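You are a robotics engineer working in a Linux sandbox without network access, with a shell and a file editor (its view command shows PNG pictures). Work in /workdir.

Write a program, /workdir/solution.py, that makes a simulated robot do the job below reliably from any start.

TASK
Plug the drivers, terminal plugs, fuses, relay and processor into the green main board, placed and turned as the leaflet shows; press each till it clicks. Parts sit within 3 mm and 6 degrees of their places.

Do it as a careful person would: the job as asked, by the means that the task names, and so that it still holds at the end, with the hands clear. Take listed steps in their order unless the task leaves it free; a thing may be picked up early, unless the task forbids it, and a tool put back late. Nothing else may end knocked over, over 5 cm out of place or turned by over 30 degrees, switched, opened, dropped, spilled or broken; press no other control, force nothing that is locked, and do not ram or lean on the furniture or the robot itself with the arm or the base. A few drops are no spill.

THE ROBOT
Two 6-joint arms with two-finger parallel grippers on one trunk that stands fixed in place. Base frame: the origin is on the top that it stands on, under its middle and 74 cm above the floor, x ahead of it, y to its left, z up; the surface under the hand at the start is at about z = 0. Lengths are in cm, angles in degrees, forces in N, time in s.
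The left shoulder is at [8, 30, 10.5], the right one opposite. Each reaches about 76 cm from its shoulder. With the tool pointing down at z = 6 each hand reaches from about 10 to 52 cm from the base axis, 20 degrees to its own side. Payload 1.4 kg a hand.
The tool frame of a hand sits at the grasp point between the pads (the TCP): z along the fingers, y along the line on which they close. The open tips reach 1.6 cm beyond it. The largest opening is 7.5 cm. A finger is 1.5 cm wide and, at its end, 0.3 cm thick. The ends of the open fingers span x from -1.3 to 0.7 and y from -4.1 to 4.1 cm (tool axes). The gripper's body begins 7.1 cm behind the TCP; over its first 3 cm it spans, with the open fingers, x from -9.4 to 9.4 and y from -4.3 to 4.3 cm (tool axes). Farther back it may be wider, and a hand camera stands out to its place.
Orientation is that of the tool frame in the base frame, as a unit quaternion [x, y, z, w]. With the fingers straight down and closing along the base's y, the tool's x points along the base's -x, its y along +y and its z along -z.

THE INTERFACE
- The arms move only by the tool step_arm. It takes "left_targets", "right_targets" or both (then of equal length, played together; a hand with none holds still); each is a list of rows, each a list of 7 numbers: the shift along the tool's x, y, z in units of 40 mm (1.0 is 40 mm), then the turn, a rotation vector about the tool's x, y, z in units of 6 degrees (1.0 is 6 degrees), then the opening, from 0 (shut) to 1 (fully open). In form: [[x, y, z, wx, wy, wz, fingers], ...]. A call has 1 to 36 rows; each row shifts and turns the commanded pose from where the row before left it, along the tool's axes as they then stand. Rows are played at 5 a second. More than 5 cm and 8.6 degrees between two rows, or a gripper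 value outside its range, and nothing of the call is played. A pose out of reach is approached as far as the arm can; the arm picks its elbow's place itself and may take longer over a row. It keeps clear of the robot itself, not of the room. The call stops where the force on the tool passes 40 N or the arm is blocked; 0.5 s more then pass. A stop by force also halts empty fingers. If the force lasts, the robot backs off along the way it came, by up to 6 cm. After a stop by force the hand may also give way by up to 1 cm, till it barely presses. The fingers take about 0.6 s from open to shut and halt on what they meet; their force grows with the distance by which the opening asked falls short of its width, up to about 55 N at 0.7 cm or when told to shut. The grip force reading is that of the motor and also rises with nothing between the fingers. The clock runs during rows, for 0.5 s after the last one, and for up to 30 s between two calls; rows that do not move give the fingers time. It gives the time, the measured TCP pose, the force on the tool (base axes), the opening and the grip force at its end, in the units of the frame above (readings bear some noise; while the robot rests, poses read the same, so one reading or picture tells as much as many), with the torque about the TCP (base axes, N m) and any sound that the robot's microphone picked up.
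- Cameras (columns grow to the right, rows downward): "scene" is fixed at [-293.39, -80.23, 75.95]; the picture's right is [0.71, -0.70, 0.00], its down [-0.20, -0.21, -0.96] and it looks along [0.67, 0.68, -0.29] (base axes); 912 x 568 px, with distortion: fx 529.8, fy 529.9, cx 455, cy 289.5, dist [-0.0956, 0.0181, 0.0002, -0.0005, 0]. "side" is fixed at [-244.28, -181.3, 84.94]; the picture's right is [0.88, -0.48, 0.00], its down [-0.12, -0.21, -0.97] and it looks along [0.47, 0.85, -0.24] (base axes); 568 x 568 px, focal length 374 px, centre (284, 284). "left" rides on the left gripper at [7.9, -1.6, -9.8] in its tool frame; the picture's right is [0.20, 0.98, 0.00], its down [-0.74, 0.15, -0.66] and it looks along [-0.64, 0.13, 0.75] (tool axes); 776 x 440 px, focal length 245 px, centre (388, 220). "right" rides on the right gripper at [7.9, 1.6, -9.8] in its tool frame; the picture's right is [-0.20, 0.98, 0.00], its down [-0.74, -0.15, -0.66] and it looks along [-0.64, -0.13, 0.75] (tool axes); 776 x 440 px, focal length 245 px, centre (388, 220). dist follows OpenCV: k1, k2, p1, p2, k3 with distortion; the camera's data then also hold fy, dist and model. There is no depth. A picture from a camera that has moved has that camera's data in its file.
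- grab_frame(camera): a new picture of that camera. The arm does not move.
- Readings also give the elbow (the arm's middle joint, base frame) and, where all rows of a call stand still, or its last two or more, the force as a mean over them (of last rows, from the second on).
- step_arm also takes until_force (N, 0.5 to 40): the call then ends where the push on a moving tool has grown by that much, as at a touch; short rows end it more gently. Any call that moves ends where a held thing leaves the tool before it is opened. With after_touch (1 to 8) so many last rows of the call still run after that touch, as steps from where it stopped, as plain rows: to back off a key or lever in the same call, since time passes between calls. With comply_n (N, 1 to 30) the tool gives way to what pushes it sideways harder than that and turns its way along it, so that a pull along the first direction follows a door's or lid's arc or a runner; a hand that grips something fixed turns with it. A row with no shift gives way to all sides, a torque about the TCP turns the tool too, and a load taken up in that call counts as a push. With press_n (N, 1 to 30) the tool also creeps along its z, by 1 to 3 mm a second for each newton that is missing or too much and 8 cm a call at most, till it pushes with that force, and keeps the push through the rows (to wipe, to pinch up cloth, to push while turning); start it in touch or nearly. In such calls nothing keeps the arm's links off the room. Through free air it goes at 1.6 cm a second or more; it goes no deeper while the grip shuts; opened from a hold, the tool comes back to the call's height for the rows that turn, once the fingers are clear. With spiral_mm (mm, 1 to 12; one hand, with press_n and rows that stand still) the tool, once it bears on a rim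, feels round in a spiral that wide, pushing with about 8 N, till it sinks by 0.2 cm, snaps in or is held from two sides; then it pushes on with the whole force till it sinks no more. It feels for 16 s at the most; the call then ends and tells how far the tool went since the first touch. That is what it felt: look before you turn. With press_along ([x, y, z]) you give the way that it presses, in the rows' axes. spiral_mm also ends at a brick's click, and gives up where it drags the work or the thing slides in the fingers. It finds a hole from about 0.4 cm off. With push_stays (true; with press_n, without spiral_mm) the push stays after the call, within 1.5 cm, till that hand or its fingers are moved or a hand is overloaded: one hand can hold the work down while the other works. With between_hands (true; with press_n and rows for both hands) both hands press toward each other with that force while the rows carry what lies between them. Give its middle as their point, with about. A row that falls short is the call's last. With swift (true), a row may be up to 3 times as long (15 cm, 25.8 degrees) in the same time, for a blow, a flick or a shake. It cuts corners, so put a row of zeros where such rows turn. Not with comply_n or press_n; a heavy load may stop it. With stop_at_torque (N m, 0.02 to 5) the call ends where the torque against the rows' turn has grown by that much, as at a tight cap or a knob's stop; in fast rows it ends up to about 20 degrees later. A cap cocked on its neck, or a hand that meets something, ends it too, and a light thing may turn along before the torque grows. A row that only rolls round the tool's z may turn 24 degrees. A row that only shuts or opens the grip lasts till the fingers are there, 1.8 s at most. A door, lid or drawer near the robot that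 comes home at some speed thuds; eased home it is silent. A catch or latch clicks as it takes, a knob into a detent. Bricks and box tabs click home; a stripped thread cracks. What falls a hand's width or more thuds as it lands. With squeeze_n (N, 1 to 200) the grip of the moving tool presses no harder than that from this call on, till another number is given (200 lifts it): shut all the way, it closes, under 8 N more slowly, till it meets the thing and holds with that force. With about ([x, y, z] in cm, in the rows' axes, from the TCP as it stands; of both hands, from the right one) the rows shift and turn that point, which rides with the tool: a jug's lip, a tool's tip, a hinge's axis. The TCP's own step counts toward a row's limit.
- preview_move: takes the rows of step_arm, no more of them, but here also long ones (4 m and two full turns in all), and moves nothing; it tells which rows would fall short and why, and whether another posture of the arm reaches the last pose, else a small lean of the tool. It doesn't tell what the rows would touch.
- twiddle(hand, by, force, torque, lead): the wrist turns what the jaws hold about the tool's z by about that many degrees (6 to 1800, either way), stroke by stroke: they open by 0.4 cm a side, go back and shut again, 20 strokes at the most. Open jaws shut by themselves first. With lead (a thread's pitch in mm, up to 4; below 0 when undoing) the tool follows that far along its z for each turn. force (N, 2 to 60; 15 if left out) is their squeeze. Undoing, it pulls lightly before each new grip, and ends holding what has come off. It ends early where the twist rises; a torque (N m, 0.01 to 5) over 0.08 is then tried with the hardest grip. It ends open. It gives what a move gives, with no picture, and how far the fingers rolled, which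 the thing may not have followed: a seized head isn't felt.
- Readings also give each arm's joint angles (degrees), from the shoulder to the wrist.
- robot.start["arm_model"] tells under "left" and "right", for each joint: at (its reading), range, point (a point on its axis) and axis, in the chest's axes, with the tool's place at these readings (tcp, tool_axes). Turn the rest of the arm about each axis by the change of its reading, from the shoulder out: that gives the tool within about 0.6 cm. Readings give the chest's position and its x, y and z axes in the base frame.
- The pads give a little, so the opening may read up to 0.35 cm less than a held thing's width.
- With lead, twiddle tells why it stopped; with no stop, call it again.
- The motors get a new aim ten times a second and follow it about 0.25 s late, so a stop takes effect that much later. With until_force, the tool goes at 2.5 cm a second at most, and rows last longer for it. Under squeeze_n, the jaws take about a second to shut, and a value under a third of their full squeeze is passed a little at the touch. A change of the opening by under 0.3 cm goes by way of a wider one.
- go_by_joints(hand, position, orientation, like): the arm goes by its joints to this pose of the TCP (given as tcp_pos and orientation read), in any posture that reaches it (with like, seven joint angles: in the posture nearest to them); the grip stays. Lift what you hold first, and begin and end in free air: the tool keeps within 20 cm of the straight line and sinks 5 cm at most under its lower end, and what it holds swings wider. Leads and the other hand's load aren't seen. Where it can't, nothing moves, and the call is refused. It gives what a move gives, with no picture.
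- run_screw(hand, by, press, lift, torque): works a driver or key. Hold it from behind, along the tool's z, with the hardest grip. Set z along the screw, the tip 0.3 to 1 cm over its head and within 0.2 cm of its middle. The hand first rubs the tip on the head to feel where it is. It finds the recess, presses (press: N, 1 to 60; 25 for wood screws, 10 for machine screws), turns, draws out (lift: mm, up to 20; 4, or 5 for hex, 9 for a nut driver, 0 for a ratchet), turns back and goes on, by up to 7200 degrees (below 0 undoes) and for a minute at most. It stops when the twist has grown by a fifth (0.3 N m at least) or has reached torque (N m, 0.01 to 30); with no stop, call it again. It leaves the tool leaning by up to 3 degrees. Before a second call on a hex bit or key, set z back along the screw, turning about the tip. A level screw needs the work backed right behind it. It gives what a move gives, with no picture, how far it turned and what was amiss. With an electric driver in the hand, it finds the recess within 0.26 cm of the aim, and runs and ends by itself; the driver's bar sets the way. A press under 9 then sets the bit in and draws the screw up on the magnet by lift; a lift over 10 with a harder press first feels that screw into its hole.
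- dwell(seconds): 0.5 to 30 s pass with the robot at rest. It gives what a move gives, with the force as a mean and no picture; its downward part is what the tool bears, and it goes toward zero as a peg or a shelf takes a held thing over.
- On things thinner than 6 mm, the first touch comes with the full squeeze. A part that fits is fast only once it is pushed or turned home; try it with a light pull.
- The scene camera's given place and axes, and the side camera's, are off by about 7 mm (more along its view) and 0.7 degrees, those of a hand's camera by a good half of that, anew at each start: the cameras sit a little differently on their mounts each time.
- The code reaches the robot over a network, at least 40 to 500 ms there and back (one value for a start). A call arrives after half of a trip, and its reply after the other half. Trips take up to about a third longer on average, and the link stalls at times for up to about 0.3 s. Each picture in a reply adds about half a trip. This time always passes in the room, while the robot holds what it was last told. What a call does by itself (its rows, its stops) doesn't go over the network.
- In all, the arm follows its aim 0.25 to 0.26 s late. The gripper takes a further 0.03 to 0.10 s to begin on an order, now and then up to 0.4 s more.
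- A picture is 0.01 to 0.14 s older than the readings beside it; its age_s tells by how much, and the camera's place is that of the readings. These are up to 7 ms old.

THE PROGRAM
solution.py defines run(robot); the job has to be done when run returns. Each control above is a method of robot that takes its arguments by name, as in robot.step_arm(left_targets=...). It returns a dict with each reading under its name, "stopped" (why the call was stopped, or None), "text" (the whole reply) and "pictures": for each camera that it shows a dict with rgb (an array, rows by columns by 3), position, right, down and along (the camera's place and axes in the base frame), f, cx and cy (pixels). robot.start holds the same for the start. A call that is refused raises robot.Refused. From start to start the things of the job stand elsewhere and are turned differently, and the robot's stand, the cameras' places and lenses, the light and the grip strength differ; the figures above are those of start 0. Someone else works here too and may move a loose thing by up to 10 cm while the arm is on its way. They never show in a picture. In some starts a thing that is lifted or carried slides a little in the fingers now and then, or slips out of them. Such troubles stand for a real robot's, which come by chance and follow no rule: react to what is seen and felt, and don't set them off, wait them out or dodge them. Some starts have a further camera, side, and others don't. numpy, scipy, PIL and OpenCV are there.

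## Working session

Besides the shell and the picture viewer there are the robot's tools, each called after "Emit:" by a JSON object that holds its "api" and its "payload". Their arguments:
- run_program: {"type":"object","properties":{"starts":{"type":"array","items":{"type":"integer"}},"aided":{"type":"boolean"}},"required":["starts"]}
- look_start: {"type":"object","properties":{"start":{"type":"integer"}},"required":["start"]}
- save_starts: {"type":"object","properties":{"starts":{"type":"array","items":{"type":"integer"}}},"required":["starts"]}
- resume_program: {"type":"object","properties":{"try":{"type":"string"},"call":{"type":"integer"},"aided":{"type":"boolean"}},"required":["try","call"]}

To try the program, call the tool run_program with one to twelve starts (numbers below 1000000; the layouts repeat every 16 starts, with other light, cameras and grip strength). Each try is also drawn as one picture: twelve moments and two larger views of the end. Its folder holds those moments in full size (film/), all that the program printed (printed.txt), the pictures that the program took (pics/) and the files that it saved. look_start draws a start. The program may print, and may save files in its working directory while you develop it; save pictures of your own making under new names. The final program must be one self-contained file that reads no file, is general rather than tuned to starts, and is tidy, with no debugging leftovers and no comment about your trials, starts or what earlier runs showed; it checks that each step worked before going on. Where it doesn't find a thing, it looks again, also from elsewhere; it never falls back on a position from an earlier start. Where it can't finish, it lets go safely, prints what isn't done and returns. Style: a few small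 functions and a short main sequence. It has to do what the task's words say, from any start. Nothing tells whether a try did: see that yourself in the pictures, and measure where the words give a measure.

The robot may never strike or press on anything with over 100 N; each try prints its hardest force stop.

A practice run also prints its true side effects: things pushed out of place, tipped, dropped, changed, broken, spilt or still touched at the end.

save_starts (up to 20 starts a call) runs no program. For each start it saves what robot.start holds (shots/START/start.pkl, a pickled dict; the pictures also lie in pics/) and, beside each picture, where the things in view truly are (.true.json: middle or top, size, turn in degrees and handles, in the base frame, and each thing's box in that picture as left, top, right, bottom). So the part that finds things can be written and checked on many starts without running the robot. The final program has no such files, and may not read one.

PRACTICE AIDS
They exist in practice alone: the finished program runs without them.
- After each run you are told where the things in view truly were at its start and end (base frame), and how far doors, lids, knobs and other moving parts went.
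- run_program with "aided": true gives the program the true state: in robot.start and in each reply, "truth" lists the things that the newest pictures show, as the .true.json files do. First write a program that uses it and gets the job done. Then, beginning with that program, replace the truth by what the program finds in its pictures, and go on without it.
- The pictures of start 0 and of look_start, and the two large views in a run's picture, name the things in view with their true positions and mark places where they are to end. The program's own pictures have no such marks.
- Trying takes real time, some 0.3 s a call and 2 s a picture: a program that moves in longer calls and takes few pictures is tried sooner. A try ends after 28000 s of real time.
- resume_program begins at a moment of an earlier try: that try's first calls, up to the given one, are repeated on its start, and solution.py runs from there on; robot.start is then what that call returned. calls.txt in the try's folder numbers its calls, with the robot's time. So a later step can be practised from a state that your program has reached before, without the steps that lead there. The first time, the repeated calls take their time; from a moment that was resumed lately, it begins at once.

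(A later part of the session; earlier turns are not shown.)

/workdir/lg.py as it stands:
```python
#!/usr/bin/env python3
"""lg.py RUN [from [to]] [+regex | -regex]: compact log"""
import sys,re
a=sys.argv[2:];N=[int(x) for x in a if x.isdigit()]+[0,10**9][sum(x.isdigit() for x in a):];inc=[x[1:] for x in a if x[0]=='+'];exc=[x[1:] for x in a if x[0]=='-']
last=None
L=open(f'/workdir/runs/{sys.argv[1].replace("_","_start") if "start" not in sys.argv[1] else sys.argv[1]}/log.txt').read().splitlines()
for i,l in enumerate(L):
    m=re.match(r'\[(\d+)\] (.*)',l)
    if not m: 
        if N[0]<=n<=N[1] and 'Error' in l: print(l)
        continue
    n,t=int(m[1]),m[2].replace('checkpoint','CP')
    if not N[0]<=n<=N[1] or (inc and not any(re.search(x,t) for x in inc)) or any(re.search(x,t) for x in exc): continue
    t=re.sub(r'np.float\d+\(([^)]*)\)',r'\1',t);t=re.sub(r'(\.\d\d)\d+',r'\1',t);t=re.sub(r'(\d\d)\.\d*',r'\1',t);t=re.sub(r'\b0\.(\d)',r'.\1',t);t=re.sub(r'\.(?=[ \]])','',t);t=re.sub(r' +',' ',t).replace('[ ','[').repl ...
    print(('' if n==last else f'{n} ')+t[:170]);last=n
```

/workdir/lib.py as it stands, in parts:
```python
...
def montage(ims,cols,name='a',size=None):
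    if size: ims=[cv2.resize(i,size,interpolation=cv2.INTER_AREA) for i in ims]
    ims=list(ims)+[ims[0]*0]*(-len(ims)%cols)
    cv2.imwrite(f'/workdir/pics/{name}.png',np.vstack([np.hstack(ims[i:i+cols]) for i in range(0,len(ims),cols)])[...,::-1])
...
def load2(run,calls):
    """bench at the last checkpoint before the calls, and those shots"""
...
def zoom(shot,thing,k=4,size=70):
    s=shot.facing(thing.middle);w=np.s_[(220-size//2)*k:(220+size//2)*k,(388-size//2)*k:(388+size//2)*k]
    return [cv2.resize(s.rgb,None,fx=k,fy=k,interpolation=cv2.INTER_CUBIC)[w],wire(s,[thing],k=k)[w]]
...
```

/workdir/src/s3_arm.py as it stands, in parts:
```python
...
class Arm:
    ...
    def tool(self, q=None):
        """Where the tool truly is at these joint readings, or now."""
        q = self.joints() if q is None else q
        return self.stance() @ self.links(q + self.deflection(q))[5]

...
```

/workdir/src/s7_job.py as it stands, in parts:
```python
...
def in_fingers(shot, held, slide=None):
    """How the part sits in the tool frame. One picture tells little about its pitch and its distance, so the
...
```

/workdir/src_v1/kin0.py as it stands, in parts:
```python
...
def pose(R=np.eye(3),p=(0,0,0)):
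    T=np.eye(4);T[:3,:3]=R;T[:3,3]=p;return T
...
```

```bash
cd /workdir && cat pv.py | head -30; ./pv.py 3 027_14:457,462,466,475,480,483,492,503,539
```

```text
#!/usr/bin/env python3
"""pv.py cols RUN:call[z],call.. ...: montage of hand pictures (turned upright); z = zoom on the fingers"""
import sys,glob,pickle,cv2,numpy as np
ims=[]
for a in sys.argv[2:]:
    run,calls=a.split(':');d='/workdir/runs/'+run.replace('_','_start');st,R=pickle.load(open(d+'/rec.pkl','rb'));G=[i+1 for i,(n,k,r) in enumerate(R) if n=='grab_frame']
    src=open(d+'/solution.py').read();base=int(src.split('\nBASE=')[1].split()[0]) if src.count('\nBASE=')>1 else 0
    F=[f for f in sorted(glob.glob(d+'/pics/*.png'),key=lambda f:int(f.split('/')[-1].split('_')[0])) if '/000_' not in f][-len(G):];G=G[:len(F)]
    for c in calls.split(','):
        i=np.abs(np.array(G)+base-int(c.rstrip('z'))).argmin();im=cv2.imread(F[i])
        im=cv2.resize(im[150:275,278:498] if 'z' in c else im,(388,220),interpolation=cv2.INTER_CUBIC if 'z' in c else cv2.INTER_AREA)[::-1,::-1];im=np.uint8(255*(im/255)**.7)
        cv2.putText(im,f'{run}:{G[i]+base}',(3,12),0,.45,(255,255,0),1);ims.append(im)
n=int(sys.argv[1]);ims+=[ims[0]*0]*(-len(ims)%n)
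cv2.imwrite('/workdir/pics/a.png',np.vstack([np.hstack(ims[i:i+n]) for i in range(0,len(ims),n)]))
```

View /workdir/pics/a.png

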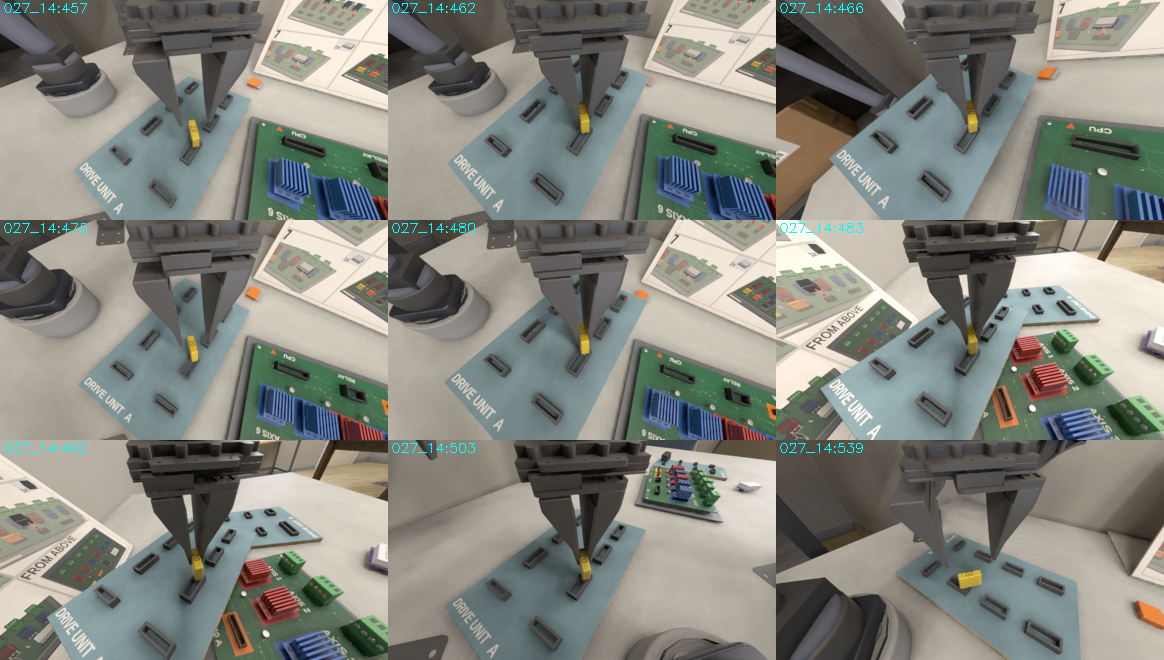

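```bash
cd /workdir && ./lg.py 027_0 776 990 +^grip +seat +^rest +laid +last +SETB | cut -c1-150 | awk '!/^grip/' | head -60
```

```text
778 grip 39 .8 [1 63 0 0 .3 0 1.1] tilt 38 [-2 53 54 42 110 30]
780 last look [-.13 -.22 -.03 .19 -.41 .48] orange fuse at [64 36 1.97] r 59 up [.01 .98 -.21] yaw -52 sh .80 cv .99 | d [-.1 -.27 .22] tilt 102/104 d
785 seat [302 365] True [37 32 117 15 150 -110]
rest 24 up [0 1 0] [41 45] [-33 24 100 52 63 -76]
793 laid orange fuse at [40 46 .38] r 38 up [0 1 0] yaw -135 sh .00 cv .00 | d [-.46 .15 -.06] tilt 90/90 dyaw 1
797 grip 24 8.52 [1 -54 0 0 0 0 1.1] tilt 36 [-48 30 105 49 54 87]
799 last look [-.05 .13 -.08 .26 .29 .85] orange fuse at [40 46 .31] r 38 up [0 -1 .01] yaw 46 sh .72 cv 1.26 | d [-.07 .02 -.14] tilt 90/90 dyaw 1
806 seat [300 300] True [1 78 13 136 55 -149]
rest 26 up [0 -1 0] [33 42] [-56 18 124 47 54 77]
812 laid orange fuse at [32 43 .38] r 30 up [0 -1 0] yaw 45 sh .00 cv .00 | d [-.46 .57 -.08] tilt 90/90 dyaw 1
816 grip 24 8.52 [1 -54 0 0 0 0 1.1] tilt 36 [-55 18 125 47 54 78]
818 last look [-.15 .06 -.07 .26 .33 .27] orange fuse at [32 43 .32] r 30 up [0 -1 .01] yaw 45 sh .69 cv 1.31 | d [-.03 -.07 -.14] tilt 90/90 dyaw 1
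825 seat [300 300] True [1 78 13 136 55 -149]
rest 26 up [0 -1 0] [33 42] [-56 18 124 48 53 77]
831 laid orange fuse at [32 43 .38] r 30 up [0 -1 0] yaw 45 sh .00 cv .00 | d [-.46 .37 -.08] tilt 90/90 dyaw -0
835 grip 24 8.52 [1 -54 0 0 0 0 1.1] tilt 36 [-55 18 125 47 54 79]
837 last look [-.13 .09 -.07 .24 .3 .46] orange fuse at [32 43 .32] r 30 up [0 -1 .01] yaw 46 sh .70 cv 1.28 | d [-.05 -.15 -.14] tilt 90/90 dyaw 1
844 seat [300 300] True [1 78 13 136 55 -149]
rest 26 up [0 -1 0] [33 42] [-55 18 124 47 54 78]
850 laid orange fuse at [32 43 .38] r 30 up [0 -1 0] yaw 45 sh .00 cv .00 | d [-.46 .47 -.08] tilt 90/90 dyaw -0
855 grip 24 8.52 [1 -54 0 0 0 0 1.1] tilt 35 [-55 18 125 47 54 79]
857 last look [-.06 -.03 -.07 .29 .34 .1] orange fuse at [32 43 .33] r 30 up [0 -1 .01] yaw 45 sh .71 cv 1.27 | d [-.01 -.17 -.13] tilt 90/90 dyaw 0
864 seat [300 300] True [1 78 13 136 55 -149]
rest 26 up [0 -1 0] [33 42] [-56 18 124 48 54 77]
870 laid orange fuse at [32 43 .38] r 30 up [0 -1 0] yaw 45 sh .00 cv .00 | d [-.36 .57 -.08] tilt 90/90 dyaw -1
874 grip 24 8.52 [1 -54 0 0 0 0 1.1] tilt 35 [-55 17 126 46 54 80]
876 last look [-.05 -.01 -.08 .26 .28 -.06] orange fuse at [32 43 .31] r 30 up [0 -1 .01] yaw 46 sh .72 cv 1.23 | d [-.02 -.07 -.15] tilt 90/90 dyaw 0
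883 seat [300 300] True [1 78 13 136 55 -149]
rest 25 up [0 -1 0] [33 42] [-55 18 124 47 54 78]
889 laid orange fuse at [32 43 .38] r 30 up [0 -1 0] yaw 45 sh .00 cv .00 | d [-.26 .57 -.08] tilt 90/90 dyaw 1
893 grip 24 8.52 [1 -54 0 0 0 0 1.1] tilt 36 [-55 17 125 47 54 78]
895 last look [-.09 .11 -.07 .24 .27 .36] orange fuse at [32 43 .32] r 30 up [0 -1 .01] yaw 46 sh .71 cv 1.25 | d [-.03 -.04 -.14] tilt 90/90 dyaw 1
902 seat [300 300] True [1 78 13 136 55 -149]
rest 26 up [0 -1 0] [33 42] [-56 18 124 48 54 77]
909 laid orange fuse at [32 43 .38] r 30 up [0 -1 0] yaw 45 sh .00 cv .00 | d [-.36 .47 -.08] tilt 90/90 dyaw -0
913 grip 24 8.52 [1 -54 0 0 0 0 1.1] tilt 36 [-55 18 125 47 54 78]
916 last look [-.07 .04 -.08 .33 .37 .33] orange fuse at [32 43 .31] r 30 up [0 -1 .01] yaw 45 sh .71 cv 1.20 | d [.04 -.14 -.15] tilt 90/90 dyaw 0
923 seat [300 300] True [1 78 13 136 55 -149]
rest 26 up [0 -1 0] [33 43] [-56 9 137 34 53 96]
929 laid orange fuse at [32 43 .38] r 30 up [0 -1 0] yaw 60 sh .00 cv .00 | d [-.7 .45 -.08] tilt 90/90 dyaw 1
933 grip 24 8.52 [3 -54 0 0 0 0 1.1] tilt 36 [-55 9 136 34 54 96]
935 last look [-.09 .21 -.1 .2 .36 .53] orange fuse at [33 43 .29] r 30 up [0 1 .01] yaw -120 sh .72 cv 1.20 | d [-.05 .02 -.17] tilt 90/90 dyaw 1
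942 seat [300 300] True [28 22 107 30 138 60]
rest 26 up [0 1 0] [40 46] [-48 20 122 32 54 105]
948 laid orange fuse at [39 46 .38] r 37 up [0 1 0] yaw -120 sh .00 cv .00 | d [-.49 .44 -.07] tilt 90/90 dyaw 1
952 grip 8.23 4.51 [1 30 0 0 .15 0 1.1] tilt 52 [-43 14 123 23 41 -63]
954 last look [-.13 .24 .05 -.89 -.95 .52] orange fuse at [39 46 .51] r 37 up [-.01 .99 .12] yaw -119 sh .29 cv .54 | d [-.15 .08 .06] tilt 83/90 dyaw
959 seat [3.92 334] True [30 25 104 45 118 -110]
963 SETBACK the main board has moved
seat [117 332] True [28 25 104 44 118 -111]
971 laid orange fuse at [13 -6.99 1.26] r 38 up [0 .52 .86] yaw -90 sh .00 cv .00 | d [.7 -.01 .82] tilt 31/90 dyaw -0
975 grip 81 .8 [3 96 0 0 .3 0 1.1] tilt 6.0 [70 31 91 62 82 72]
977 last look [-.13 -.04 .05 .04 -.05 -.26] orange fuse at [13 -7.16 .43] r 38 up [0 -1 -0] yaw 91 sh .82 cv 1.27 | d [.16 -.18 -.02] tilt 90/90 dyaw 
982 seat [300 300] True [-3 104 13 164 49 -4]
rest 26 up [0 -1 0] [33 42] [-18 17 112 56 94 -62]
985 Traceback (most recent call last):
    if time.time()-T0>LIMIT: raise TimeoutError('dev limit')
TimeoutError: dev limit
```

```bash
cd /workdir && ./lg.py 027_6 455 720 +^grip +seat +^rest +laid +last +SETB | cut -c1-150 | awk '!/^grip/' | head -50
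```

```text
455 grip 32 .8 [1 -96 0 0 .3 0 1.1] tilt 6.0 [21 26 96 57 84 -102]
459 grip 32 .8 [3 -84 0 0 .3 0 1.1] tilt 6.0 [27 25 101 51 96 -97]
461 last look [.04 0 .09 .47 .22 .27] yellow fuse at [42 -18 .48] r 38 up [0 1 .01] yaw -142 sh .84 cv 1.32 | d [.03 0 -.1] tilt 89/90 dyaw 0
468 seat [300 300] True [17 47 99 115 73 -175]
rest 19 up [0 1 0] [42 -18] [5 24 101 51 83 98]
474 laid yellow fuse at [42 -19 .38] r 37 up [0 1 0] yaw 0 sh .00 cv .00 | d [.07 -.04 -.2] tilt 90/90 dyaw -0
478 grip 19 5.69 [3 -54 0 0 .15 0 1.1] tilt 36 [-7 31 105 47 55 84]
480 last look [-.12 -.13 -.04 -.42 .08 -.55] yellow fuse at [41 -19 .35] r 37 up [0 1 .01] yaw 0 sh .83 cv 1.52 | d [-.12 -.23 -.23] tilt 89/90 dyaw -
487 seat [300 300] True [21 21 113 95 73 -165]
rest 21 up [0 1 0] [42 -26] [-18 36 97 58 56 70]
493 laid yellow fuse at [42 -27 .38] r 36 up [0 1 0] yaw 0 sh .00 cv .00 | d [.05 -.74 -.17] tilt 90/90 dyaw -0
497 grip 19 5.69 [3 -54 0 0 .15 0 1.1] tilt 36 [-18 35 98 57 56 72]
499 last look [-.16 -.16 -.02 -.38 .07 -.28] yellow fuse at [41 -26 .37] r 36 up [0 1 .01] yaw 0 sh .85 cv 1.41 | d [-.21 -.13 -.19] tilt 89/90 dyaw -
506 seat [300 300] True [21 21 114 94 73 -165]
rest 22 up [0 1 0] [42 -19] [-8 31 105 47 54 83]
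514 laid yellow fuse at [42 -20 .38] r 37 up [0 1 0] yaw 0 sh .00 cv .00 | d [.07 -.94 -.19] tilt 90/90 dyaw -0
518 grip 19 5.69 [1 -54 0 0 .15 0 1.1] tilt 36 [-7 30 106 46 55 85]
520 last look [-.09 .08 -.01 -.41 .06 .3] yellow fuse at [41 -19 .38] r 37 up [0 -1 .01] yaw 180 sh .83 cv 1.42 | d [-.08 -.05 -.19] tilt 89/90 dyaw -
527 seat [300 300] True [78 -46 159 50 141 74]
rest 21 up [0 -1 0] [42 -26] [-18 36 97 58 56 71]
534 laid yellow fuse at [42 -27 .38] r 36 up [0 -1 0] yaw 180 sh .00 cv .00 | d [-.05 -.84 -.17] tilt 90/90 dyaw -0
538 grip 17 2.29 [3 -54 0 0 .3 0 1.1] tilt 36 [-17 35 97 58 56 71]
540 last look [-.15 -.2 -.17 .05 -.14 -.06] yellow fuse at [41 -26 .74] r 36 up [0 1 -.01] yaw 0 sh .78 cv 1.45 | d [-.13 -.16 .19] tilt 90/90 dyaw 0
546 seat [300 300] True [21 21 114 95 73 -165]
554 laid yellow fuse at [41 -27 .89] r 36 up [0 .81 .59] yaw 150 sh .00 cv .00 | d [.1 .43 .34] tilt 54/90 dyaw -0
558 grip 52 .8 [3 -90 0 0 .3 0 1.1] tilt .0 [8 29 93 56 90 -49]
560 last look [-.02 -.06 .09 .6 -.33 -.2] yellow fuse at [41 -28 .48] r 36 up [0 1 .01] yaw 150 sh .71 cv 1.28 | d [-.05 -.2 -.07] tilt 90/90 dyaw 0
565 seat [300 300] True [17 52 97 118 73 183]
rest 19 up [0 1 0] [42 -26] [-4 24 101 53 90 89]
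571 laid yellow fuse at [42 -27 .38] r 36 up [0 1 0] yaw 0 sh .00 cv .00 | d [-.05 -.14 -.17] tilt 90/90 dyaw -0
575 grip 19 5.69 [3 -54 0 0 .15 0 1.1] tilt 36 [-18 36 96 58 57 70]
577 last look [-.23 -.13 -.04 -.42 .06 -.33] yellow fuse at [41 -27 .35] r 36 up [0 1 .01] yaw 0 sh .82 cv 1.54 | d [-.25 -.16 -.2] tilt 89/90 dyaw -0
584 seat [300 300] True [21 21 113 94 74 -165]
rest 21 up [0 1 0] [42 -20] [-9 32 104 49 54 82]
590 laid yellow fuse at [42 -21 .38] r 37 up [0 1 0] yaw 0 sh .00 cv .00 | d [-.03 -.84 -.19] tilt 90/90 dyaw -0
594 grip 20 5.72 [1 -54 0 0 .15 0 1.1] tilt 36 [-8 32 103 49 55 81]
596 last look [.01 -.17 0 -.46 .1 -1.45] yellow fuse at [41 -20 .39] r 37 up [0 -1 .01] yaw 179 sh .84 cv 1.35 | d [-.11 -.22 -.18] tilt 89/90 dyaw -1
603 seat [300 300] True [78 -46 159 49 141 74]
rest 21 up [0 -1 0] [42 -27] [-20 37 96 59 56 69]
609 laid yellow fuse at [42 -28 .38] r 36 up [0 -1 0] yaw 180 sh .00 cv .00 | d [.05 -.84 -.17] tilt 90/90 dyaw -0
613 grip 19 5.69 [3 -54 0 0 .15 0 1.1] tilt 36 [-19 36 96 59 57 70]
615 last look [-.1 -.21 -.03 -.39 .07 -.88] yellow fuse at [41 -27 .36] r 36 up [0 1 .01] yaw 0 sh .83 cv 1.53 | d [-.2 -.18 -.19] tilt 89/90 dyaw -1
622 seat [300 300] True [21 21 114 94 73 -165]
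rest 22 up [0 1 0] [41 -30] [23 37 95 61 124 -60]
630 laid yellow fuse at [41 -29 .38] r 35 up [0 1 0] yaw 180 sh .00 cv .00 | d [-.15 .76 -.16] tilt 90/90 dyaw -1
634 grip 19 5.69 [1 -54 0 0 .15 0 1.1] tilt 36 [22 36 97 60 123 -62]
636 last look [-.08 .13 .02 .39 -.12 .64] yellow fuse at [41 -30 .41] r 35 up [0 -1 .01] yaw 2 sh .87 cv 1.47 | d [-.09 -.08 -.13] tilt 90/90 dyaw 0
643 seat [13 349] True [79 -46 157 52 142 76]
678 rest 54 up [0 -1 0] [41 -25] [-18 34 100 57 56 71]
687 laid yellow fuse at [41 -26 .38] r 35 up [0 -1 0] yaw 180 sh .00 cv .00 | d [-.05 -.84 -.17] tilt 90/90 dyaw 1
```

```bash
cd /workdir && export OMP_NUM_THREADS=1 && cat lib.py | head -60; ./lg.py 027_6 478 487 -stock -upset | cut -c1-150; ./lg.py 027_0 816 825 -stock -upset | cut -c1-150; ./lg.py 027_6 636 680 -stock -upset | cut -c1-130
```

```text
import glob,pickle,time,sys,json,re,os
exec(compile(''.join(open(f).read() for f in sorted(glob.glob('/workdir/src/s[0-9]_*.py'))),'/workdir/solution.py','exec'))
_d=open('/workdir/src/dev.py').read();TRUTH={};exec(_d[_d.index('NAMES='):_d.index('class Recorder')])
np.set_printoptions(precision=2,suppress=True,linewidth=200)
from types import SimpleNamespace as NS
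def log(*a): print(*[np.round(x,2) if isinstance(x,(float,np.floating)) else x for x in a])
def mkarm(name,s=0): return Arm(NS(start=pickle.load(open(f'/workdir/shots/{s}/start.pkl','rb'))),name)
def sub(p,a,b):
    s=open(p).read();assert s.count(a)==1,(p,a,s.count(a));open(p,'w').write(s.replace(a,b))
def load(run):
    """arm, shots (with .truth, .call, .tag)"""
    d=glob.glob(f'/workdir/runs/{run}')[0];st,R=pickle.load(open(d+'/rec.pkl','rb'))
    G=[(i+1,r) for i,(n,k,r) in enumerate(R) if n=='grab_frame'];h=list(G[-1][1]['pictures'])[0]
    arm=Arm(NS(start=st),h);F=[f for f in sorted(glob.glob(d+'/pics/*.png'),key=lambda f:int(f.split('/')[-1].split('_')[0])) if '/000_' not in f];S=[]
    tags=dict(pickle.load(open(d+'/tags.pkl','rb'))[1]) if os.path.exists(d+'/tags.pkl') else {}
    if os.path.exists(d+'/errors.npy'): arm.errors=np.load(d+'/errors.npy')
    for (i,r),f in zip(G,F):
        arm.reply=next((c for n,k,c in R[i-1::-1] if h+'_grip_width' in c),st)
        s=Shot(arm,dict(r['pictures'][h],rgb=cv2.imread(f)[...,::-1].copy()),(150,150,150));s.truth=r.get('truth');s.call=i;s.tag=tags.get(i);s.file=f;S.append(s)
    w=table_grey(S[:5])
    for s in S: s.white=w
    return arm,S
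RUNS=['008_start1']+[f'010_start{s}' for s in(0,4,6,7,12,13)]
def wire(shot,things,col=(255,255,0),k=1,im=None):
    im=cv2.resize(shot.rgb,None,fx=k,fy=k,interpolation=cv2.INTER_CUBIC) if im is None else im
    f=render(things,shot.camera,FRAME,k)[1];e=(f!=np.roll(f,1,0))|(f!=np.roll(f,1,1));im[e]=col;return im
def montage(ims,cols,name='a',size=None):
    if size: ims=[cv2.resize(i,size,interpolation=cv2.INTER_AREA) for i in ims]
    ims=list(ims)+[ims[0]*0]*(-len(ims)%cols)
    cv2.imwrite(f'/workdir/pics/{name}.png',np.vstack([np.hstack(ims[i:i+cols]) for i in range(0,len(ims),cols)])[...,::-1])
def state(run,call):
    d=pickle.loads(pickle.load(open(f'/workdir/runs/{run}/states.pkl','rb'))[call]);return d
def load2(run,calls):
    """bench at the last checkpoint before the calls, and those shots"""
    run=run.replace('_','_start');D=f'/workdir/runs/{run}';st,R=pickle.load(open(D+'/rec.pkl','rb'));S=pickle.load(open(D+'/states.pkl','rb'))
    src=open(D+'/solution.py').read();base=int(src.split('\nBASE=')[1].split()[0]) if src.count('\nBASE=')>1 else 0
    exec(_d[_d.index('def restore'):_d.index("BASE=globals")].replace('lookouts(a);',''),globals())
    b,_=restore(NS(start=st),S[max([k for k in S if k<=max(calls)] or [min(S)])]);arm=b.arm;h=arm.name;reply=arm.reply
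    G=[i+1 for i,(n,k,r) in enumerate(R) if n=='grab_frame'];F=[f for f in sorted(glob.glob(D+'/pics/*.png'),key=lambda f:int(f.split('/')[-1].split('_')[0])) if '/000_' not in f][-len(G):];out=[]
    for c in calls:
        j=np.abs(np.array(G)+base-c).argmin();i=G[j];arm.reply=next((c for n,k,c in R[i-1::-1] if h+'_grip_width' in c),st)
        s=Shot(arm,dict(R[i-1][2]['pictures'][h],rgb=cv2.imread(F[j])[...,::-1].copy()),b.white);s.truth=R[i-1][2].get('truth');s.call=i+base;out.append(s)
    arm.reply=reply;return b,out
def zoom(shot,thing,k=4,size=70):
    s=shot.facing(thing.middle);w=np.s_[(220-size//2)*k:(220+size//2)*k,(388-size//2)*k:(388+size//2)*k]
    return [cv2.resize(s.rgb,None,fx=k,fy=k,interpolation=cv2.INTER_CUBIC)[w],wire(s,[thing],k=k)[w]]
def between(p,a,b,new):
    s=open(p).read();i=s.index(a);j=s.index(b,i) if b else len(s);open(p,'w').write(s[:i]+new+s[j:])
def commanded(run,call):
    """arm, the poses that this call commanded (assuming aim=reading after cut calls), and the reply"""
    run=run.replace('_','_start');st,R=pickle.load(open(f'/workdir/runs/{run}/rec.pkl','rb'));h=[k for n,k,r in R if n=='grab_frame'][0]['camera'];arm=Arm(NS(start=st),h);aim=arm.aim
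    for i,(n,k,r) in enumerate(R[:call]):
        if 'refused' in r or n in('grab_frame','preview_move'): continue
        P=[aim];arm.reply=r
        if n=='go_by_joints' and k['hand']==h: aim=shift(*k['position']);aim[:3,:3]=Rotation.from_quat(k['orientation']).as_matrix()
        for row in k.get(h+'_targets',[]): aim=aim@from_vector(np.array(row[:6])*[4,4,4,6,6,6]);P.append(aim)
        if r['stopped'] or 'out of reach' in r['text']: aim=arm.reading()
    return arm,np.array(P),r
478 grip 19 5.69 [3 -54 0 0 .15 0 1.1] tilt 36 [-7 31 105 47 55 84]
480 last look [-.12 -.13 -.04 -.42 .08 -.55] yellow fuse at [41 -19 .35] r 37 up [0 1 .01] yaw 0 sh .83 cv 1.52 | d [-.12 -.23 -.23] tilt 89/90 dyaw -
484 at grip [.03 .01 .28 .48 -.2 .05]
487 hold [.2 -.09 .16] moved .27 share .4 width 2.82 tilt 89/90 dyaw -0
hold slid [-.29 .09 -.47] .7
CP 487 t=1739 ('yellow fuse', -10, -4.8)
seat [300 300] True [21 21 113 95 73 -165]
rest 21 up [0 1 0] [42 -26] [-18 36 97 58 56 70]
816 grip 24 8.52 [1 -54 0 0 0 0 1.1] tilt 36 [-55 18 125 47 54 78]
818 last look [-.15 .06 -.07 .26 .33 .27] orange fuse at [32 43 .32] r 30 up [0 -1 .01] yaw 45 sh .69 cv 1.31 | d [-.03 -.07 -.14] tilt 90/90 dyaw 1
822 at grip [.03 -.07 .2 -.17 -.58 .11]
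825 hold [.11 -.02 .09] moved .14 share .38 width 2.81 tilt 90/90 dyaw -0
hold slid [-.42 -.05 -.48] .73
CP 825 t=2797 ('orange fuse', -5.4, -4.8)
seat [300 300] True [1 78 13 136 55 -149]
rest 26 up [0 -1 0] [33 42] [-56 18 124 48 53 77]
636 last look [-.08 .13 .02 .39 -.12 .64] yellow fuse at [41 -30 .41] r 35 up [0 -1 .01] yaw 2 sh .87 cv 1.47 | d [-.09 -.08 -.13]
640 at grip [-.01 -.06 .27 -.39 -.12 -.03]
643 hold [.11 -.04 .08] moved .14 share .68 width 2.81 tilt 90/90 dyaw 0
CP 643 t=2173 ('yellow fuse', -10, -4.8)
seat [13 349] True [79 -46 157 52 142 76]
646 hold [.01 .01 -.03] moved .02 share .71 width 2.81 tilt 0/0 dyaw 0
sight [-.08 -.03 3.66 .25 .15 .6] .59 d [.06 -.03 -0] tilt 0/0 dyaw 1
650 hold [-.02 -.03 .01] moved .03 share .82 width 2.81 tilt 2/2 dyaw -1
sight [-.57 .18 1.59 .64 2.03 -.19] .52 d [-.03 .01 .03] tilt 2/2 dyaw -0
654 hold [-.02 -.04 0] moved .04 share .82 width 2.81 tilt 2/2 dyaw 0
sight [-.5 .06 1.47 .14 2.07 -.49] .54 d [.06 .05 0] tilt 2/2 dyaw 1
658 hold [-.02 -.03 -.01] moved .03 share .82 width 2.81 tilt 2/2 dyaw 0
sight [-.54 .01 1.44 .04 2.2 -.39] .55 d [.01 .09 -.02] tilt 2/2 dyaw 1
659 SAYS right hand out of reach, approached as far as the arm can: row 1 (row 1: the arm would meet the robot's body; short by .7
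662 hold [.02 -.03 -.03] moved .03 share .71 width 2.81 tilt 3/3 dyaw -0
sight [-1.43 0 4.53 .66 3.26 -.19] .61 d [-.01 .05 -.04] tilt 3/3 dyaw -0
666 hold [-.02 -.02 .02] moved .02 share .79 width 2.81 tilt 2/2 dyaw -0
sight [-.43 .15 1.57 .66 2 -.76] .54 d [.03 .08 .01] tilt 2/2 dyaw 0
670 hold [-.02 -.03 0] moved .03 share .81 width 2.81 tilt 2/2 dyaw 0
sight [-.49 0 1.42 -.01 1.85 -.56] .52 d [0 .05 -.05] tilt 2/2 dyaw 0
674 hold [-.01 -.03 -.01] moved .04 share .83 width 2.81 tilt 2/2 dyaw -1
sight [-.58 .09 1.51 .3 2.25 -.21] .53 d [-.02 .02 -.05] tilt 2/2 dyaw -0
675 SAYS right hand out of reach, approached as far as the arm can: row 1 (row 1: the arm would meet the robot's body; short by .6
678 hold [.03 -.02 -.04] moved .03 share .68 width 2.81 tilt 1/2 dyaw -0
rest 54 up [0 -1 0] [41 -25] [-18 34 100 57 56 71]
```

```bash
cd /workdir && export OMP_NUM_THREADS=1 && cat > t20.py <<'E'
from lib import *
ims=[]
for run,c in (('027_6',487),('027_0',825),('027_6',643),('027_0',959)):
    b,(s,)=load2(run,[c]);a=b.arm;h=a.held
    print(run,c,'held',h.middle,h.share,'pitch',np.degrees(np.arctan2(h.pose[0,2],-h.pose[2,2])))
    for sl in (None,-.8,-.4,0,.4,.8):
        f=in_fingers(s,h,sl);print('  ',sl,f.middle,round(f.share,2))
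    ims+=zoom(s,replace(h,pose=a.tool(s.joints)@h.pose),3,100)
montage([i[::-1,::-1] for i in ims],4)
E
python3 t20.py
```

```text
027_6 487 held [-0.15  0.09  1.43] 0.69768083 pitch -53.14785132941865
   None [-0.14  0.09  1.41] 0.7
   -0.8 [-1.14 -0.    0.66] 0.3
   -0.4 [-0.5   0.04  1.12] -3.06
   0 [-0.06  0.09  1.25] 0.7
   0.4 [ 0.37 -0.08  2.  ] 0.38
   0.8 [ 0.37 -0.08  2.  ] 0.38
027_0 825 held [-0.29 -0.05  1.48] 0.73473865 pitch -53.072974107917304
   None [-0.28 -0.05  1.46] 0.73
   -0.8 [-1.27  0.    0.69] 0.04
   -0.4 [-0.74 -0.    1.11] -7.41
   0 [-0.22 -0.04  1.35] 0.74
   0.4 [ 0.27 -0.02  1.99] 0.37
   0.8 [ 0.27 -0.02  2.  ] 0.37
027_6 643 held [ 0.22 -0.04  1.95] 0.67869824 pitch -53.08480565278584
   None [ 0.22 -0.04  1.95] 0.68
   -0.8 [-0.24  0.03  1.26] 0.64
   -0.4 [ 0.22 -0.03  1.93] 0.67
   0 [ 0.22 -0.03  1.94] 0.68
   0.4 [ 0.22 -0.03  1.95] 0.68
   0.8 [ 0.75 -0.    2.2 ] -0.53
027_0 959 held [ 0.02 -0.09  2.02] 0.51619554 pitch 31.200585973861006
   None [ 0.02 -0.09  2.02] 0.52
   -0.8 [-0.67  0.    1.47] 0.85
   -0.4 [ 0.03 -0.07  1.96] 0.51
   0 [ 0.02 -0.09  2.01] 0.52
   0.4 [0.35 0.02 2.31] 0.14
   0.8 [0.58 0.12 2.57] 0.38
```

View /workdir/pics/a.png

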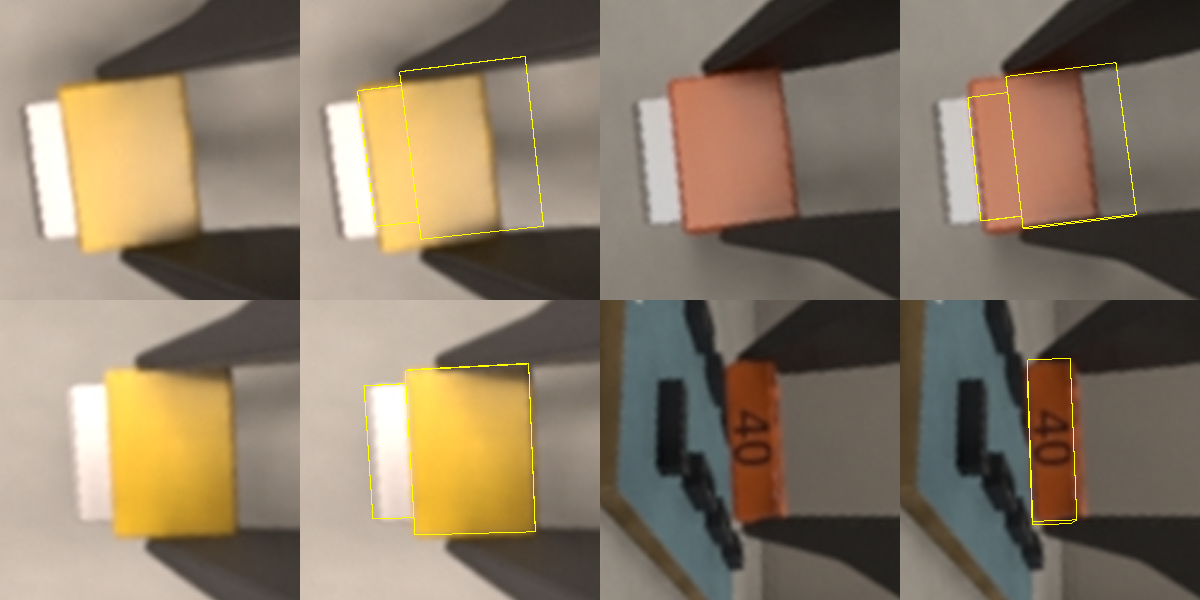

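```bash
cd /workdir && sed -n 1,215p src/s4_vision.py
```

```text
# ---------------------------------------------------------------- pictures

FOCAL, CENTRE, FRAME = 244.6, np.array([387.5, 219.5]), (0, 0, 776, 440)


def camera_pose(picture):
    pose = shift(*picture['position'])
    pose[:3, :3] = Rotation.from_matrix(np.transpose([picture[axis] for axis in ('right', 'down', 'along')])).as_matrix()
    return pose


def project(points):
    return points[..., :2] / np.maximum(points[..., 2:], .3) * FOCAL + CENTRE


def sample(image, pixels):
    """The image's values at these places, and zero outside it."""
    u, v = np.moveaxis(np.rint(pixels).astype(int), -1, 0)
    inside = (u >= 0) & (v >= 0) & (u < image.shape[1]) & (v < image.shape[0])
    return (image[v * inside, u * inside].T * inside.T).T


def blur(image, sigma):
    return cv2.GaussianBlur(image, (0, 0), sigma)


def grow(image, radius):
    return cv2.dilate(image, cv2.getStructuringElement(cv2.MORPH_ELLIPSE, (2 * radius + 1, 2 * radius + 1)))


def open_view(mount, width, margin):
    """One where the hand's camera looks past the hand, else zero."""
    hidden = np.zeros(FRAME[:1:-1], np.uint8)
    pieces = [finger[i:i + 2].reshape(-1, 3) for finger in finger_points(width) for i in range(len(FINGER) - 1)]
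    for piece in (*pieces, list(product((-9.6, 1.1), (-4.7, 4.7), (-7, -12)))):
        cv2.fillConvexPoly(hidden, cv2.convexHull(np.int32(project(carry(inverse(mount), piece)).round())), 1)
    return 1 - grow(hidden, margin)


@cache
def palette(white):
    """For each paint and each colour code, how well the colour suits the paint, from zero to one."""
    colours = np.float32(np.stack(combinations(*[np.arange(1.5, 256, 4)] * 3), -1) / white)
    hue, saturation, brightness = cv2.cvtColor(colours[None], cv2.COLOR_RGB2HSV)[0].T

    def within(values, low, high, soft):
        return np.clip(1 + np.minimum(values - low, high - values) / soft, 0, 1)

    return np.array([within((hue + 35) % 360 - 35, h0, h1, 9) * within(saturation, s0, s1, .13)
                     * within(brightness, v0, v1, .05 + .25 * brightness) for h0, h1, s0, s1, v0, v1 in PAINTS.values()])


class Shot:
    """A picture of a hand's camera."""

    def __init__(self, arm, picture, white=None):
        self.arm, self.rgb, self.width = arm, picture['rgb'], arm.width()
        self.joints = arm.solve(camera_pose(picture) @ inverse(arm.given_mount))
        self.place()
        self.white = white or table_grey([self])

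    def place(self):
        """Works out the camera's pose by the arm's present calibration."""
        self.camera = self.arm.tool(self.joints) @ self.arm.mount()
        self.open = open_view(self.arm.mount(), self.width, 14 if self.arm.errors is USUAL_ERRORS else 4)
        limbs = [Thing(*limb) for limb in zip(('shoulder', 'upper arm'), self.arm.links(self.joints))]
        self.open[render(limbs, self.camera)[1] >= 0] = 0

    def facing(self, point):
        """The picture as if the camera had been turned toward the point."""
        turn, lens = upended(unit(carry(inverse(self.camera), [point])[0])), np.c_[np.eye(3, 2) * FOCAL, [*CENTRE, 1]]
        shot = copy(self)
        shot.camera = self.camera @ inverse(turn)
        shot.rgb, shot.open = (cv2.warpPerspective(image, lens @ turn[:3, :3] @ inverse(lens), FRAME[2:]) for image in (self.rgb, self.open))
        return shot

    def pixels(self, points):
        return project(carry(inverse(self.camera), points))

    def codes(self, window=FRAME):
        return np.int32(crop(self.rgb, window) >> 2) @ np.int32([4096, 64, 1])

    def likeness(self, paint):
        return palette(self.white)[PAINT[paint]][self.codes()]

    def window(self, thing, margin):
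        pixels = self.pixels(thing.corners).reshape(-1, 2)
        size = np.array(FRAME[2:])
        return (*np.int32(np.clip(pixels.min(0) - margin, 0, size - 8)), *np.int32(np.clip(pixels.max(0) + margin, 8, size)))


def table_grey(shots):
    """The commonest pale colour straight below the camera."""
    spread = np.stack(combinations(np.arange(-20, 20), np.arange(-20, 20), [0]), -1)
    colours = np.float32(np.vstack([sample(shot.rgb * shot.open[..., None], shot.pixels(spread + shot.camera[:3, 3] * [1, 1, 0]))
                                    for shot in shots]))
    pale = colours[(np.ptp(colours, axis=1) < .3 * colours.mean(1)) & (colours.mean(1) > 60)]
    return tuple(np.median(pale, 0)) if len(pale) > 20 else (150., 150., 150.)


def sharpness(camera, view, points):
    """How well a camera shows each of these points on the table; zero where it does not."""
    local = carry(inverse(camera), points)
    return sample(view, project(local)) * (40 * camera[..., 2, 3, None] / (local ** 2).sum(-1)) ** 2


def sharpest(shots, points, count):
    """The shots that show these points best."""
    ranked = sorted(((np.sqrt(sharpness(shot.camera, shot.open, points)).mean(), shot) for shot in shots), key=lambda pair: -pair[0])
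    return [shot for value, shot in ranked[:count] if value > .3 * ranked[0][0]]


def crop(image, window):
    return image[window[1]:window[3], window[0]:window[2]]


# ---------------------------------------------------------------- comparing pictures with the boxes

def render(things, camera, window=FRAME, fine=1):
    """For each pixel, or each of fine x fine parts of it: the depth, and the face (3 x paint + axis, or -1)."""
    u, v = (np.float32((np.arange(window[i] * fine, window[i + 2] * fine) + .5) / fine - .5 - CENTRE[i]) / FOCAL
            for i in (0, 1))
    depth, face = np.full((len(v), len(u)), np.inf, np.float32), np.full((len(v), len(u)), -1, np.int16)
    for thing in things:
        pose = inverse(camera) @ thing.pose
        axes, eye = np.float32(pose[:3, :3, None, None]), inverse(pose)[:3, 3]
        slope = 1 / (axes[0] * u + (axes[1] * v[:, None] + axes[2]) + 1e-12)
        pixels = np.maximum((project(carry(pose, corners(thing.boxes))) - window[:2] + .5) * fine, 0).astype(int)
        for block, (u0, v0), (u1, v1) in zip(thing.boxes, pixels.min(1), pixels.max(1) + 1):
            area = np.s_[..., v0:v1, u0:u1]
            low, high = (np.float32(side - eye)[:, None, None] * slope[area] for side in (block[:3], block[3:6]))
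            entry = np.minimum(low, high)
            near = entry.max(0)
            hit = (near <= np.maximum(low, high).min(0)) & (near < depth[area]) & (near > 0)
            np.copyto(depth[area], near, where=hit)
            np.copyto(face[area], np.where(entry[2] == near, np.int16(2), entry[1] == near) + np.int16(3 * block[6]), where=hit)
    return depth, face


def smooth(image, weight, sigma):
    return blur(image * weight[..., None], sigma) / (blur(weight, sigma)[..., None] + 1e-6)


def imitate(seen, usable, face, fine):
    """Paints the faces in the colours that they have in the picture, before what surrounds them there."""
    def shrink(image):
        return cv2.resize(image, usable.shape[::-1], interpolation=cv2.INTER_AREA)

    cover = shrink(np.float32(face >= 0))
    ground = (1 - cover)[..., None] * smooth(seen, (1 - grow(np.ceil(cover), 2)) * usable, 2.5)
    faces = face[fine // 2::fine, fine // 2::fine]
    inside = (faces >= 0) & (usable > 0)
    colours = np.zeros((3 * len(PAINTS) + 1, 3), np.float32)
    counts = np.bincount(faces[inside], minlength=len(colours))[:, None]
    for _ in range(3):
        rest = (seen - blur(shrink(colours[face]) + ground, .75))[inside]
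        colours += np.stack([np.bincount(faces[inside], channel, len(colours)) for channel in rest.T], 1) / (counts + 1)
    return blur(shrink(colours[face]) + ground, .75)


def accounted(shot, faces, window=FRAME, slack=4):
    """For each pixel, how well these faces and the table account for its colour."""
    paints, codes = np.where(faces < 0, PAINT['table'], faces // 3), shot.codes(window)
    return np.max([palette(shot.white)[paint][codes] * grow(np.uint8(paints == paint), slack) for paint in np.unique(paints)], 0, initial=slack / 16)


def compare(shot, thing, others, sigma, fine):
    """The normal equations for the nudge that makes the thing's edges meet those in the picture, the share of
    the pattern there that the thing explains, and the area of colour that it alone accounts for."""
    window = shot.window(thing, 8)
    seen = crop(shot.rgb, window) / np.float32(shot.white)
    depth, face = render([thing], shot.camera, window, fine)
    depth, paints = -grow(-depth[fine // 2::fine, fine // 2::fine], 3), face[fine // 2::fine, fine // 2::fine] // 3
    behind, backdrop = render(others, shot.camera, window)
    hidden = -grow(-behind, 2) < depth - .7
    usable = np.float32(crop(shot.open, window) * ~(hidden & (depth < 1e3)))
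    weight = usable * (depth < 1e3) * (depth > 6)
    drawn, seen = (smooth(image, weight, sigma) - smooth(image, weight, 3 * sigma + 2)
                   for image in (imitate(seen, usable, face, fine), seen))
    contrast = grow((drawn ** 2).sum(2), 2)
    edges = (weight > 0) & (contrast > .001)
    if edges.sum() < 30:
        return np.zeros((6, 7)), 0., 0.
    ray = np.c_[(np.argwhere(edges)[:, ::-1] + window[:2] - CENTRE) / FOCAL, np.ones(edges.sum())]
    across, down = (cv2.Sobel(drawn, -1, *order, scale=FOCAL / 8)[edges] for order in ((1, 0), (0, 1)))
    slope = np.stack([across, down, -across * ray[:, :1] - down * ray[:, 1:2]], 2) / depth[edges][:, None, None]
    slope = -slope @ shot.camera[:3, :3].T
    lever = carry(shot.camera, ray * depth[edges][:, None]) - thing.pose[:3, 3]
    rest = (seen - drawn)[edges]
    rows = np.concatenate([slope, np.radians(np.cross(lever[:, None], slope)), rest[..., None]], 2)
    misfit = (rest ** 2).sum(1)
    rows = (rows / np.sqrt(1 + misfit / (3 * np.median(misfit) + contrast[edges] / 4))[:, None, None]).reshape(-1, 7)
    gain = (accounted(shot, 3 * paints, window, 1) - accounted(shot, backdrop, window)) * usable
    area = gain[paints >= 0] @ depth[paints >= 0] ** 3 / FOCAL ** 2 / distance(shot.camera, thing.pose)
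    return rows[:, :6].T @ rows, 1 - misfit.sum() / (seen[edges] ** 2).sum(), area


def fit(shots, thing, blurs, others=(), fine=2, stiffness=(.01, .01, .01, 1e-4, 1e-4, 1e-4)):
    """Moves a thing till it matches the pictures, each of which may show it slightly shifted."""
    start, slips = thing.pose, np.zeros((len(shots), 6)) + thing.slips
    tie = np.eye(6) * (15 if len(shots) > 1 else 1e7)
    for sigma in blurs:
        equations, shares, areas = map(np.array, zip(*(
            compare(shot, replace(thing, pose=nudge(thing.pose, slip)), others, sigma, fine) for shot, slip in zip(shots, slips))))
        equations[..., 6:] += equations[..., :6] @ slips[..., None]
        give = np.linalg.solve(equations[..., :6] + tie, equations)
        total = (tie @ give).sum(0)
        step = np.linalg.solve(total[:, :6] + np.diag(stiffness), total[:, 6] + stiffness * gap(thing.pose, start))
        slips = give @ np.r_[-step, 1]
        thing = Thing(thing.kind, nudge(thing.pose, step), shares.mean(), areas.mean() / thing.size.prod() ** (2 / 3), slips, thing.boxes)
    return thing
```

```bash
cd /workdir && export OMP_NUM_THREADS=1 && sed -n 265,357p src/s4_vision.py
```

```text
        usual = accounted(shot, render(things, shot.camera)[1])
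        layers = np.dstack([np.maximum(shot.likeness(paint) - usual, 0), 1 - usual, np.ones_like(usual)])
        sums += sample(blur(layers, 2), shot.pixels(points)) * np.sqrt(sharpness(shot.camera, shot.open, points))[..., None]
    own, strange = np.moveaxis(sums[..., :2] / (sums[..., 2:] + .3), 2, 0)
    return (blur(own, 2.5) - blur(own, 7)) * (1 - blur(strange, 8)) * (4 if kind == 'processor' else 1)


@cache
def rests(kind, rock=6.5):
    """The directions of a part that point up when it rests on a level surface and may be rocked by that angle."""
    hull = ConvexHull(corners(MODELS[kind][np.ptp(corners(MODELS[kind]), axis=1).prod(1) > .1]).reshape(-1, 3))
    ups = unit(np.unique(-hull.equations[:, :3].round(3) + 0, axis=0))
    rocked = spin('z', np.arange(0, 360, 45)[:, None, None]) @ upended(ups)
    heights = -carry(spin('x', np.array([[0], [2 * rock]])) @ rocked, hull.points - body_middle(kind))[..., 2].min(-1)
    return ups[(heights[:, 1] > heights[:, 0]).all(0)]


def sketches(kind, poses, rays):
    """The face (or -1) that each ray meets, for a part in each of many poses before the camera."""
    back = np.float32(inverse(poses))
    eye, slope = back[:, :3, 3].T[..., None], 1 / (np.moveaxis(back[:, :3, :3], 1, 0) @ np.float32(rays.T) + 1e-9)
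    depth, faces = np.full(slope.shape[1:], np.inf, np.float32), np.full(slope.shape[1:], -1, np.int8)
    for block in np.float32(MODELS[kind]):
        low, high = (block[:3, None, None] - eye) * slope, (block[3:6, None, None] - eye) * slope
        entry = np.minimum(low, high)
        near = entry.max(0)
        hit = (near <= np.maximum(low, high).min(0)) & (near < depth)
        np.copyto(depth, near, where=hit)
        np.copyto(faces, np.where(entry[2] == near, np.int8(2), entry[1] == near) + np.int8(3 * block[6]), where=hit)
    return faces


def resemblance(shot, things, kind, point, turns, places):
    """How well a part's colours and edges suit a picture that faces the point, for each turn and place."""
    cell = np.linalg.norm(Thing(kind, None).size) / 26 / np.linalg.norm(point - shot.camera[:3, 3])
    rays = np.stack(np.meshgrid(*[np.arange(-29, 30) * cell] * 2, [1], indexing='ij'), -1)[:, :, 0]
    faces = sketches(kind, inverse(shot.camera) @ shift(*point) @ turns, rays[15:-15, 15:-15].reshape(-1, 3)).reshape(-1, 29, 29)
    colours, codes, usual, visible = (sample(image, project(rays)) for image in (
        np.log(blur(shot.rgb, .8) + 25.), shot.codes(), accounted(shot, render(things, shot.camera)[1]), shot.open))
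    layers = [(faces // 3 == paint, palette(shot.white)[paint][codes] - usual) for paint in np.unique(np.int8(MODELS[kind][:, 6]))]
    for step in ((0, 1), (1, 0), (1, 1), (1, -1)):
        contrast = np.minimum(np.abs(colours - np.roll(colours, step, (0, 1))).max(2) / .25, 1)
        layers.append((faces != np.roll(faces, step, (1, 2)), .4 * (contrast - .4)))
    exact = sum(np.float32(sketch.reshape(-1, 841)) @ sliding_window_view(np.float32(image * visible), (29, 29)).reshape(-1, 841).T
                for sketch, image in layers).reshape(-1, 31, 31)
    u, v = np.int32(np.clip((shot.pixels(places) - CENTRE) / FOCAL / cell + 15.5, 0, 30)).T
    return (exact + 2 * maximum_filter(exact, (1, 3, 3)) + 2 * maximum_filter(exact, (1, 5, 5)))[:, u, v]


def guesses(shots, things, kind, point, count):
    """The few poses near a point, among all turns, in which a part best resembles the pictures."""
    steps = np.arange(60)
    ups = np.vstack([rests(kind), (spin('z', 137.5 * steps) @ spin('y', np.degrees(np.arccos(1 - (steps + .5) / 30))))[:, :3, 2]])
    turns = (spin('z', np.arange(0, 360, 15)[:, None]) @ upended(ups) @ shift(*-Thing(kind, np.eye(4)).middle)).reshape(-1, 4, 4)
    places = point + np.stack(combinations(*[np.arange(-1.8, 1.9, .2)] * 2, np.arange(-1.2, 1.5, .2)), -1)
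    score = sum(resemblance(shot, things, kind, point, turns, places) for shot in shots)
    best, where = score.max(1), score.argmax(1)
    for _ in range(count):
        turn = best.argmax()
        yield Thing(kind, shift(*places[where[turn]]) @ turns[turn])
        best[np.min([angle_between(turns, turns[turn] @ spin('z', half)) for half in (0, 180)], 0) < 25] = -np.inf


def likenesses(kind):
    """The turns of a part about its upright that little but its marks tell apart."""
    return spin('z', np.arange(0, 360, dict(plug=180, processor=180, relay=90).get(kind, 360)))


def tongue_edges(shots, part):
    """How crisply the outline of a part's tongue shows."""
    steps, length = 0, 20
    for shot, slip in zip(shots, part.slips):
        window, shown = shot.window(part, 10), replace(part, pose=nudge(part.pose, slip))
        body, whole = (np.float32(render([replace(shown, boxes=part.boxes[:n])], shot.camera, window)[1] >= 0) for n in (1, 2))
        image = np.log(crop(shot.rgb, window) + np.float32(20))
        outward = np.gradient(blur(whole, 1)) * ((1 - grow(body, 4)) * crop(shot.open, window))
        steps += np.abs((np.gradient(blur(image, .8) - blur(image, 2.5), axis=(0, 1)) * outward[..., None]).sum(0)).max(2).sum()
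        length += np.linalg.norm(outward, axis=0).sum()
    return steps / length


def recognise(shots, things, kind, point):
    """The part of this kind that best matches the pictures near a point."""
    shots = [shot.facing(point) for shot in shots]
    parts = sorted((fit(shots, guess, (4, 3, 2, 2, 1.5, 1), things) for guess in guesses(shots, things, kind, point, 7)), key=merit)
    for count, blurs in ((3, (2, 1.5, 1, 1, .7)), (1, (.7, .7))):
        parts = sorted((fit(shots, replace(part, pose=part.pose @ turn), blurs, things)
                        for part in parts[-count:] for turn in likenesses(kind)), key=merit)
    if 'fuse' not in kind:
        return parts[-1]
    flipped = replace(parts[-1], pose=parts[-1].pose @ shift(*2 * body_middle(kind)) @ spin('x', 180))
    return max(parts[-1], fit(shots, flipped, (1, .7, .7), things), key=lambda part: (
        merit(part) + 20 * tongue_edges(shots, part) - (part.pose[2, 2] < -.5) - 2 * (part.pose[2, 3] < -.4)))
```

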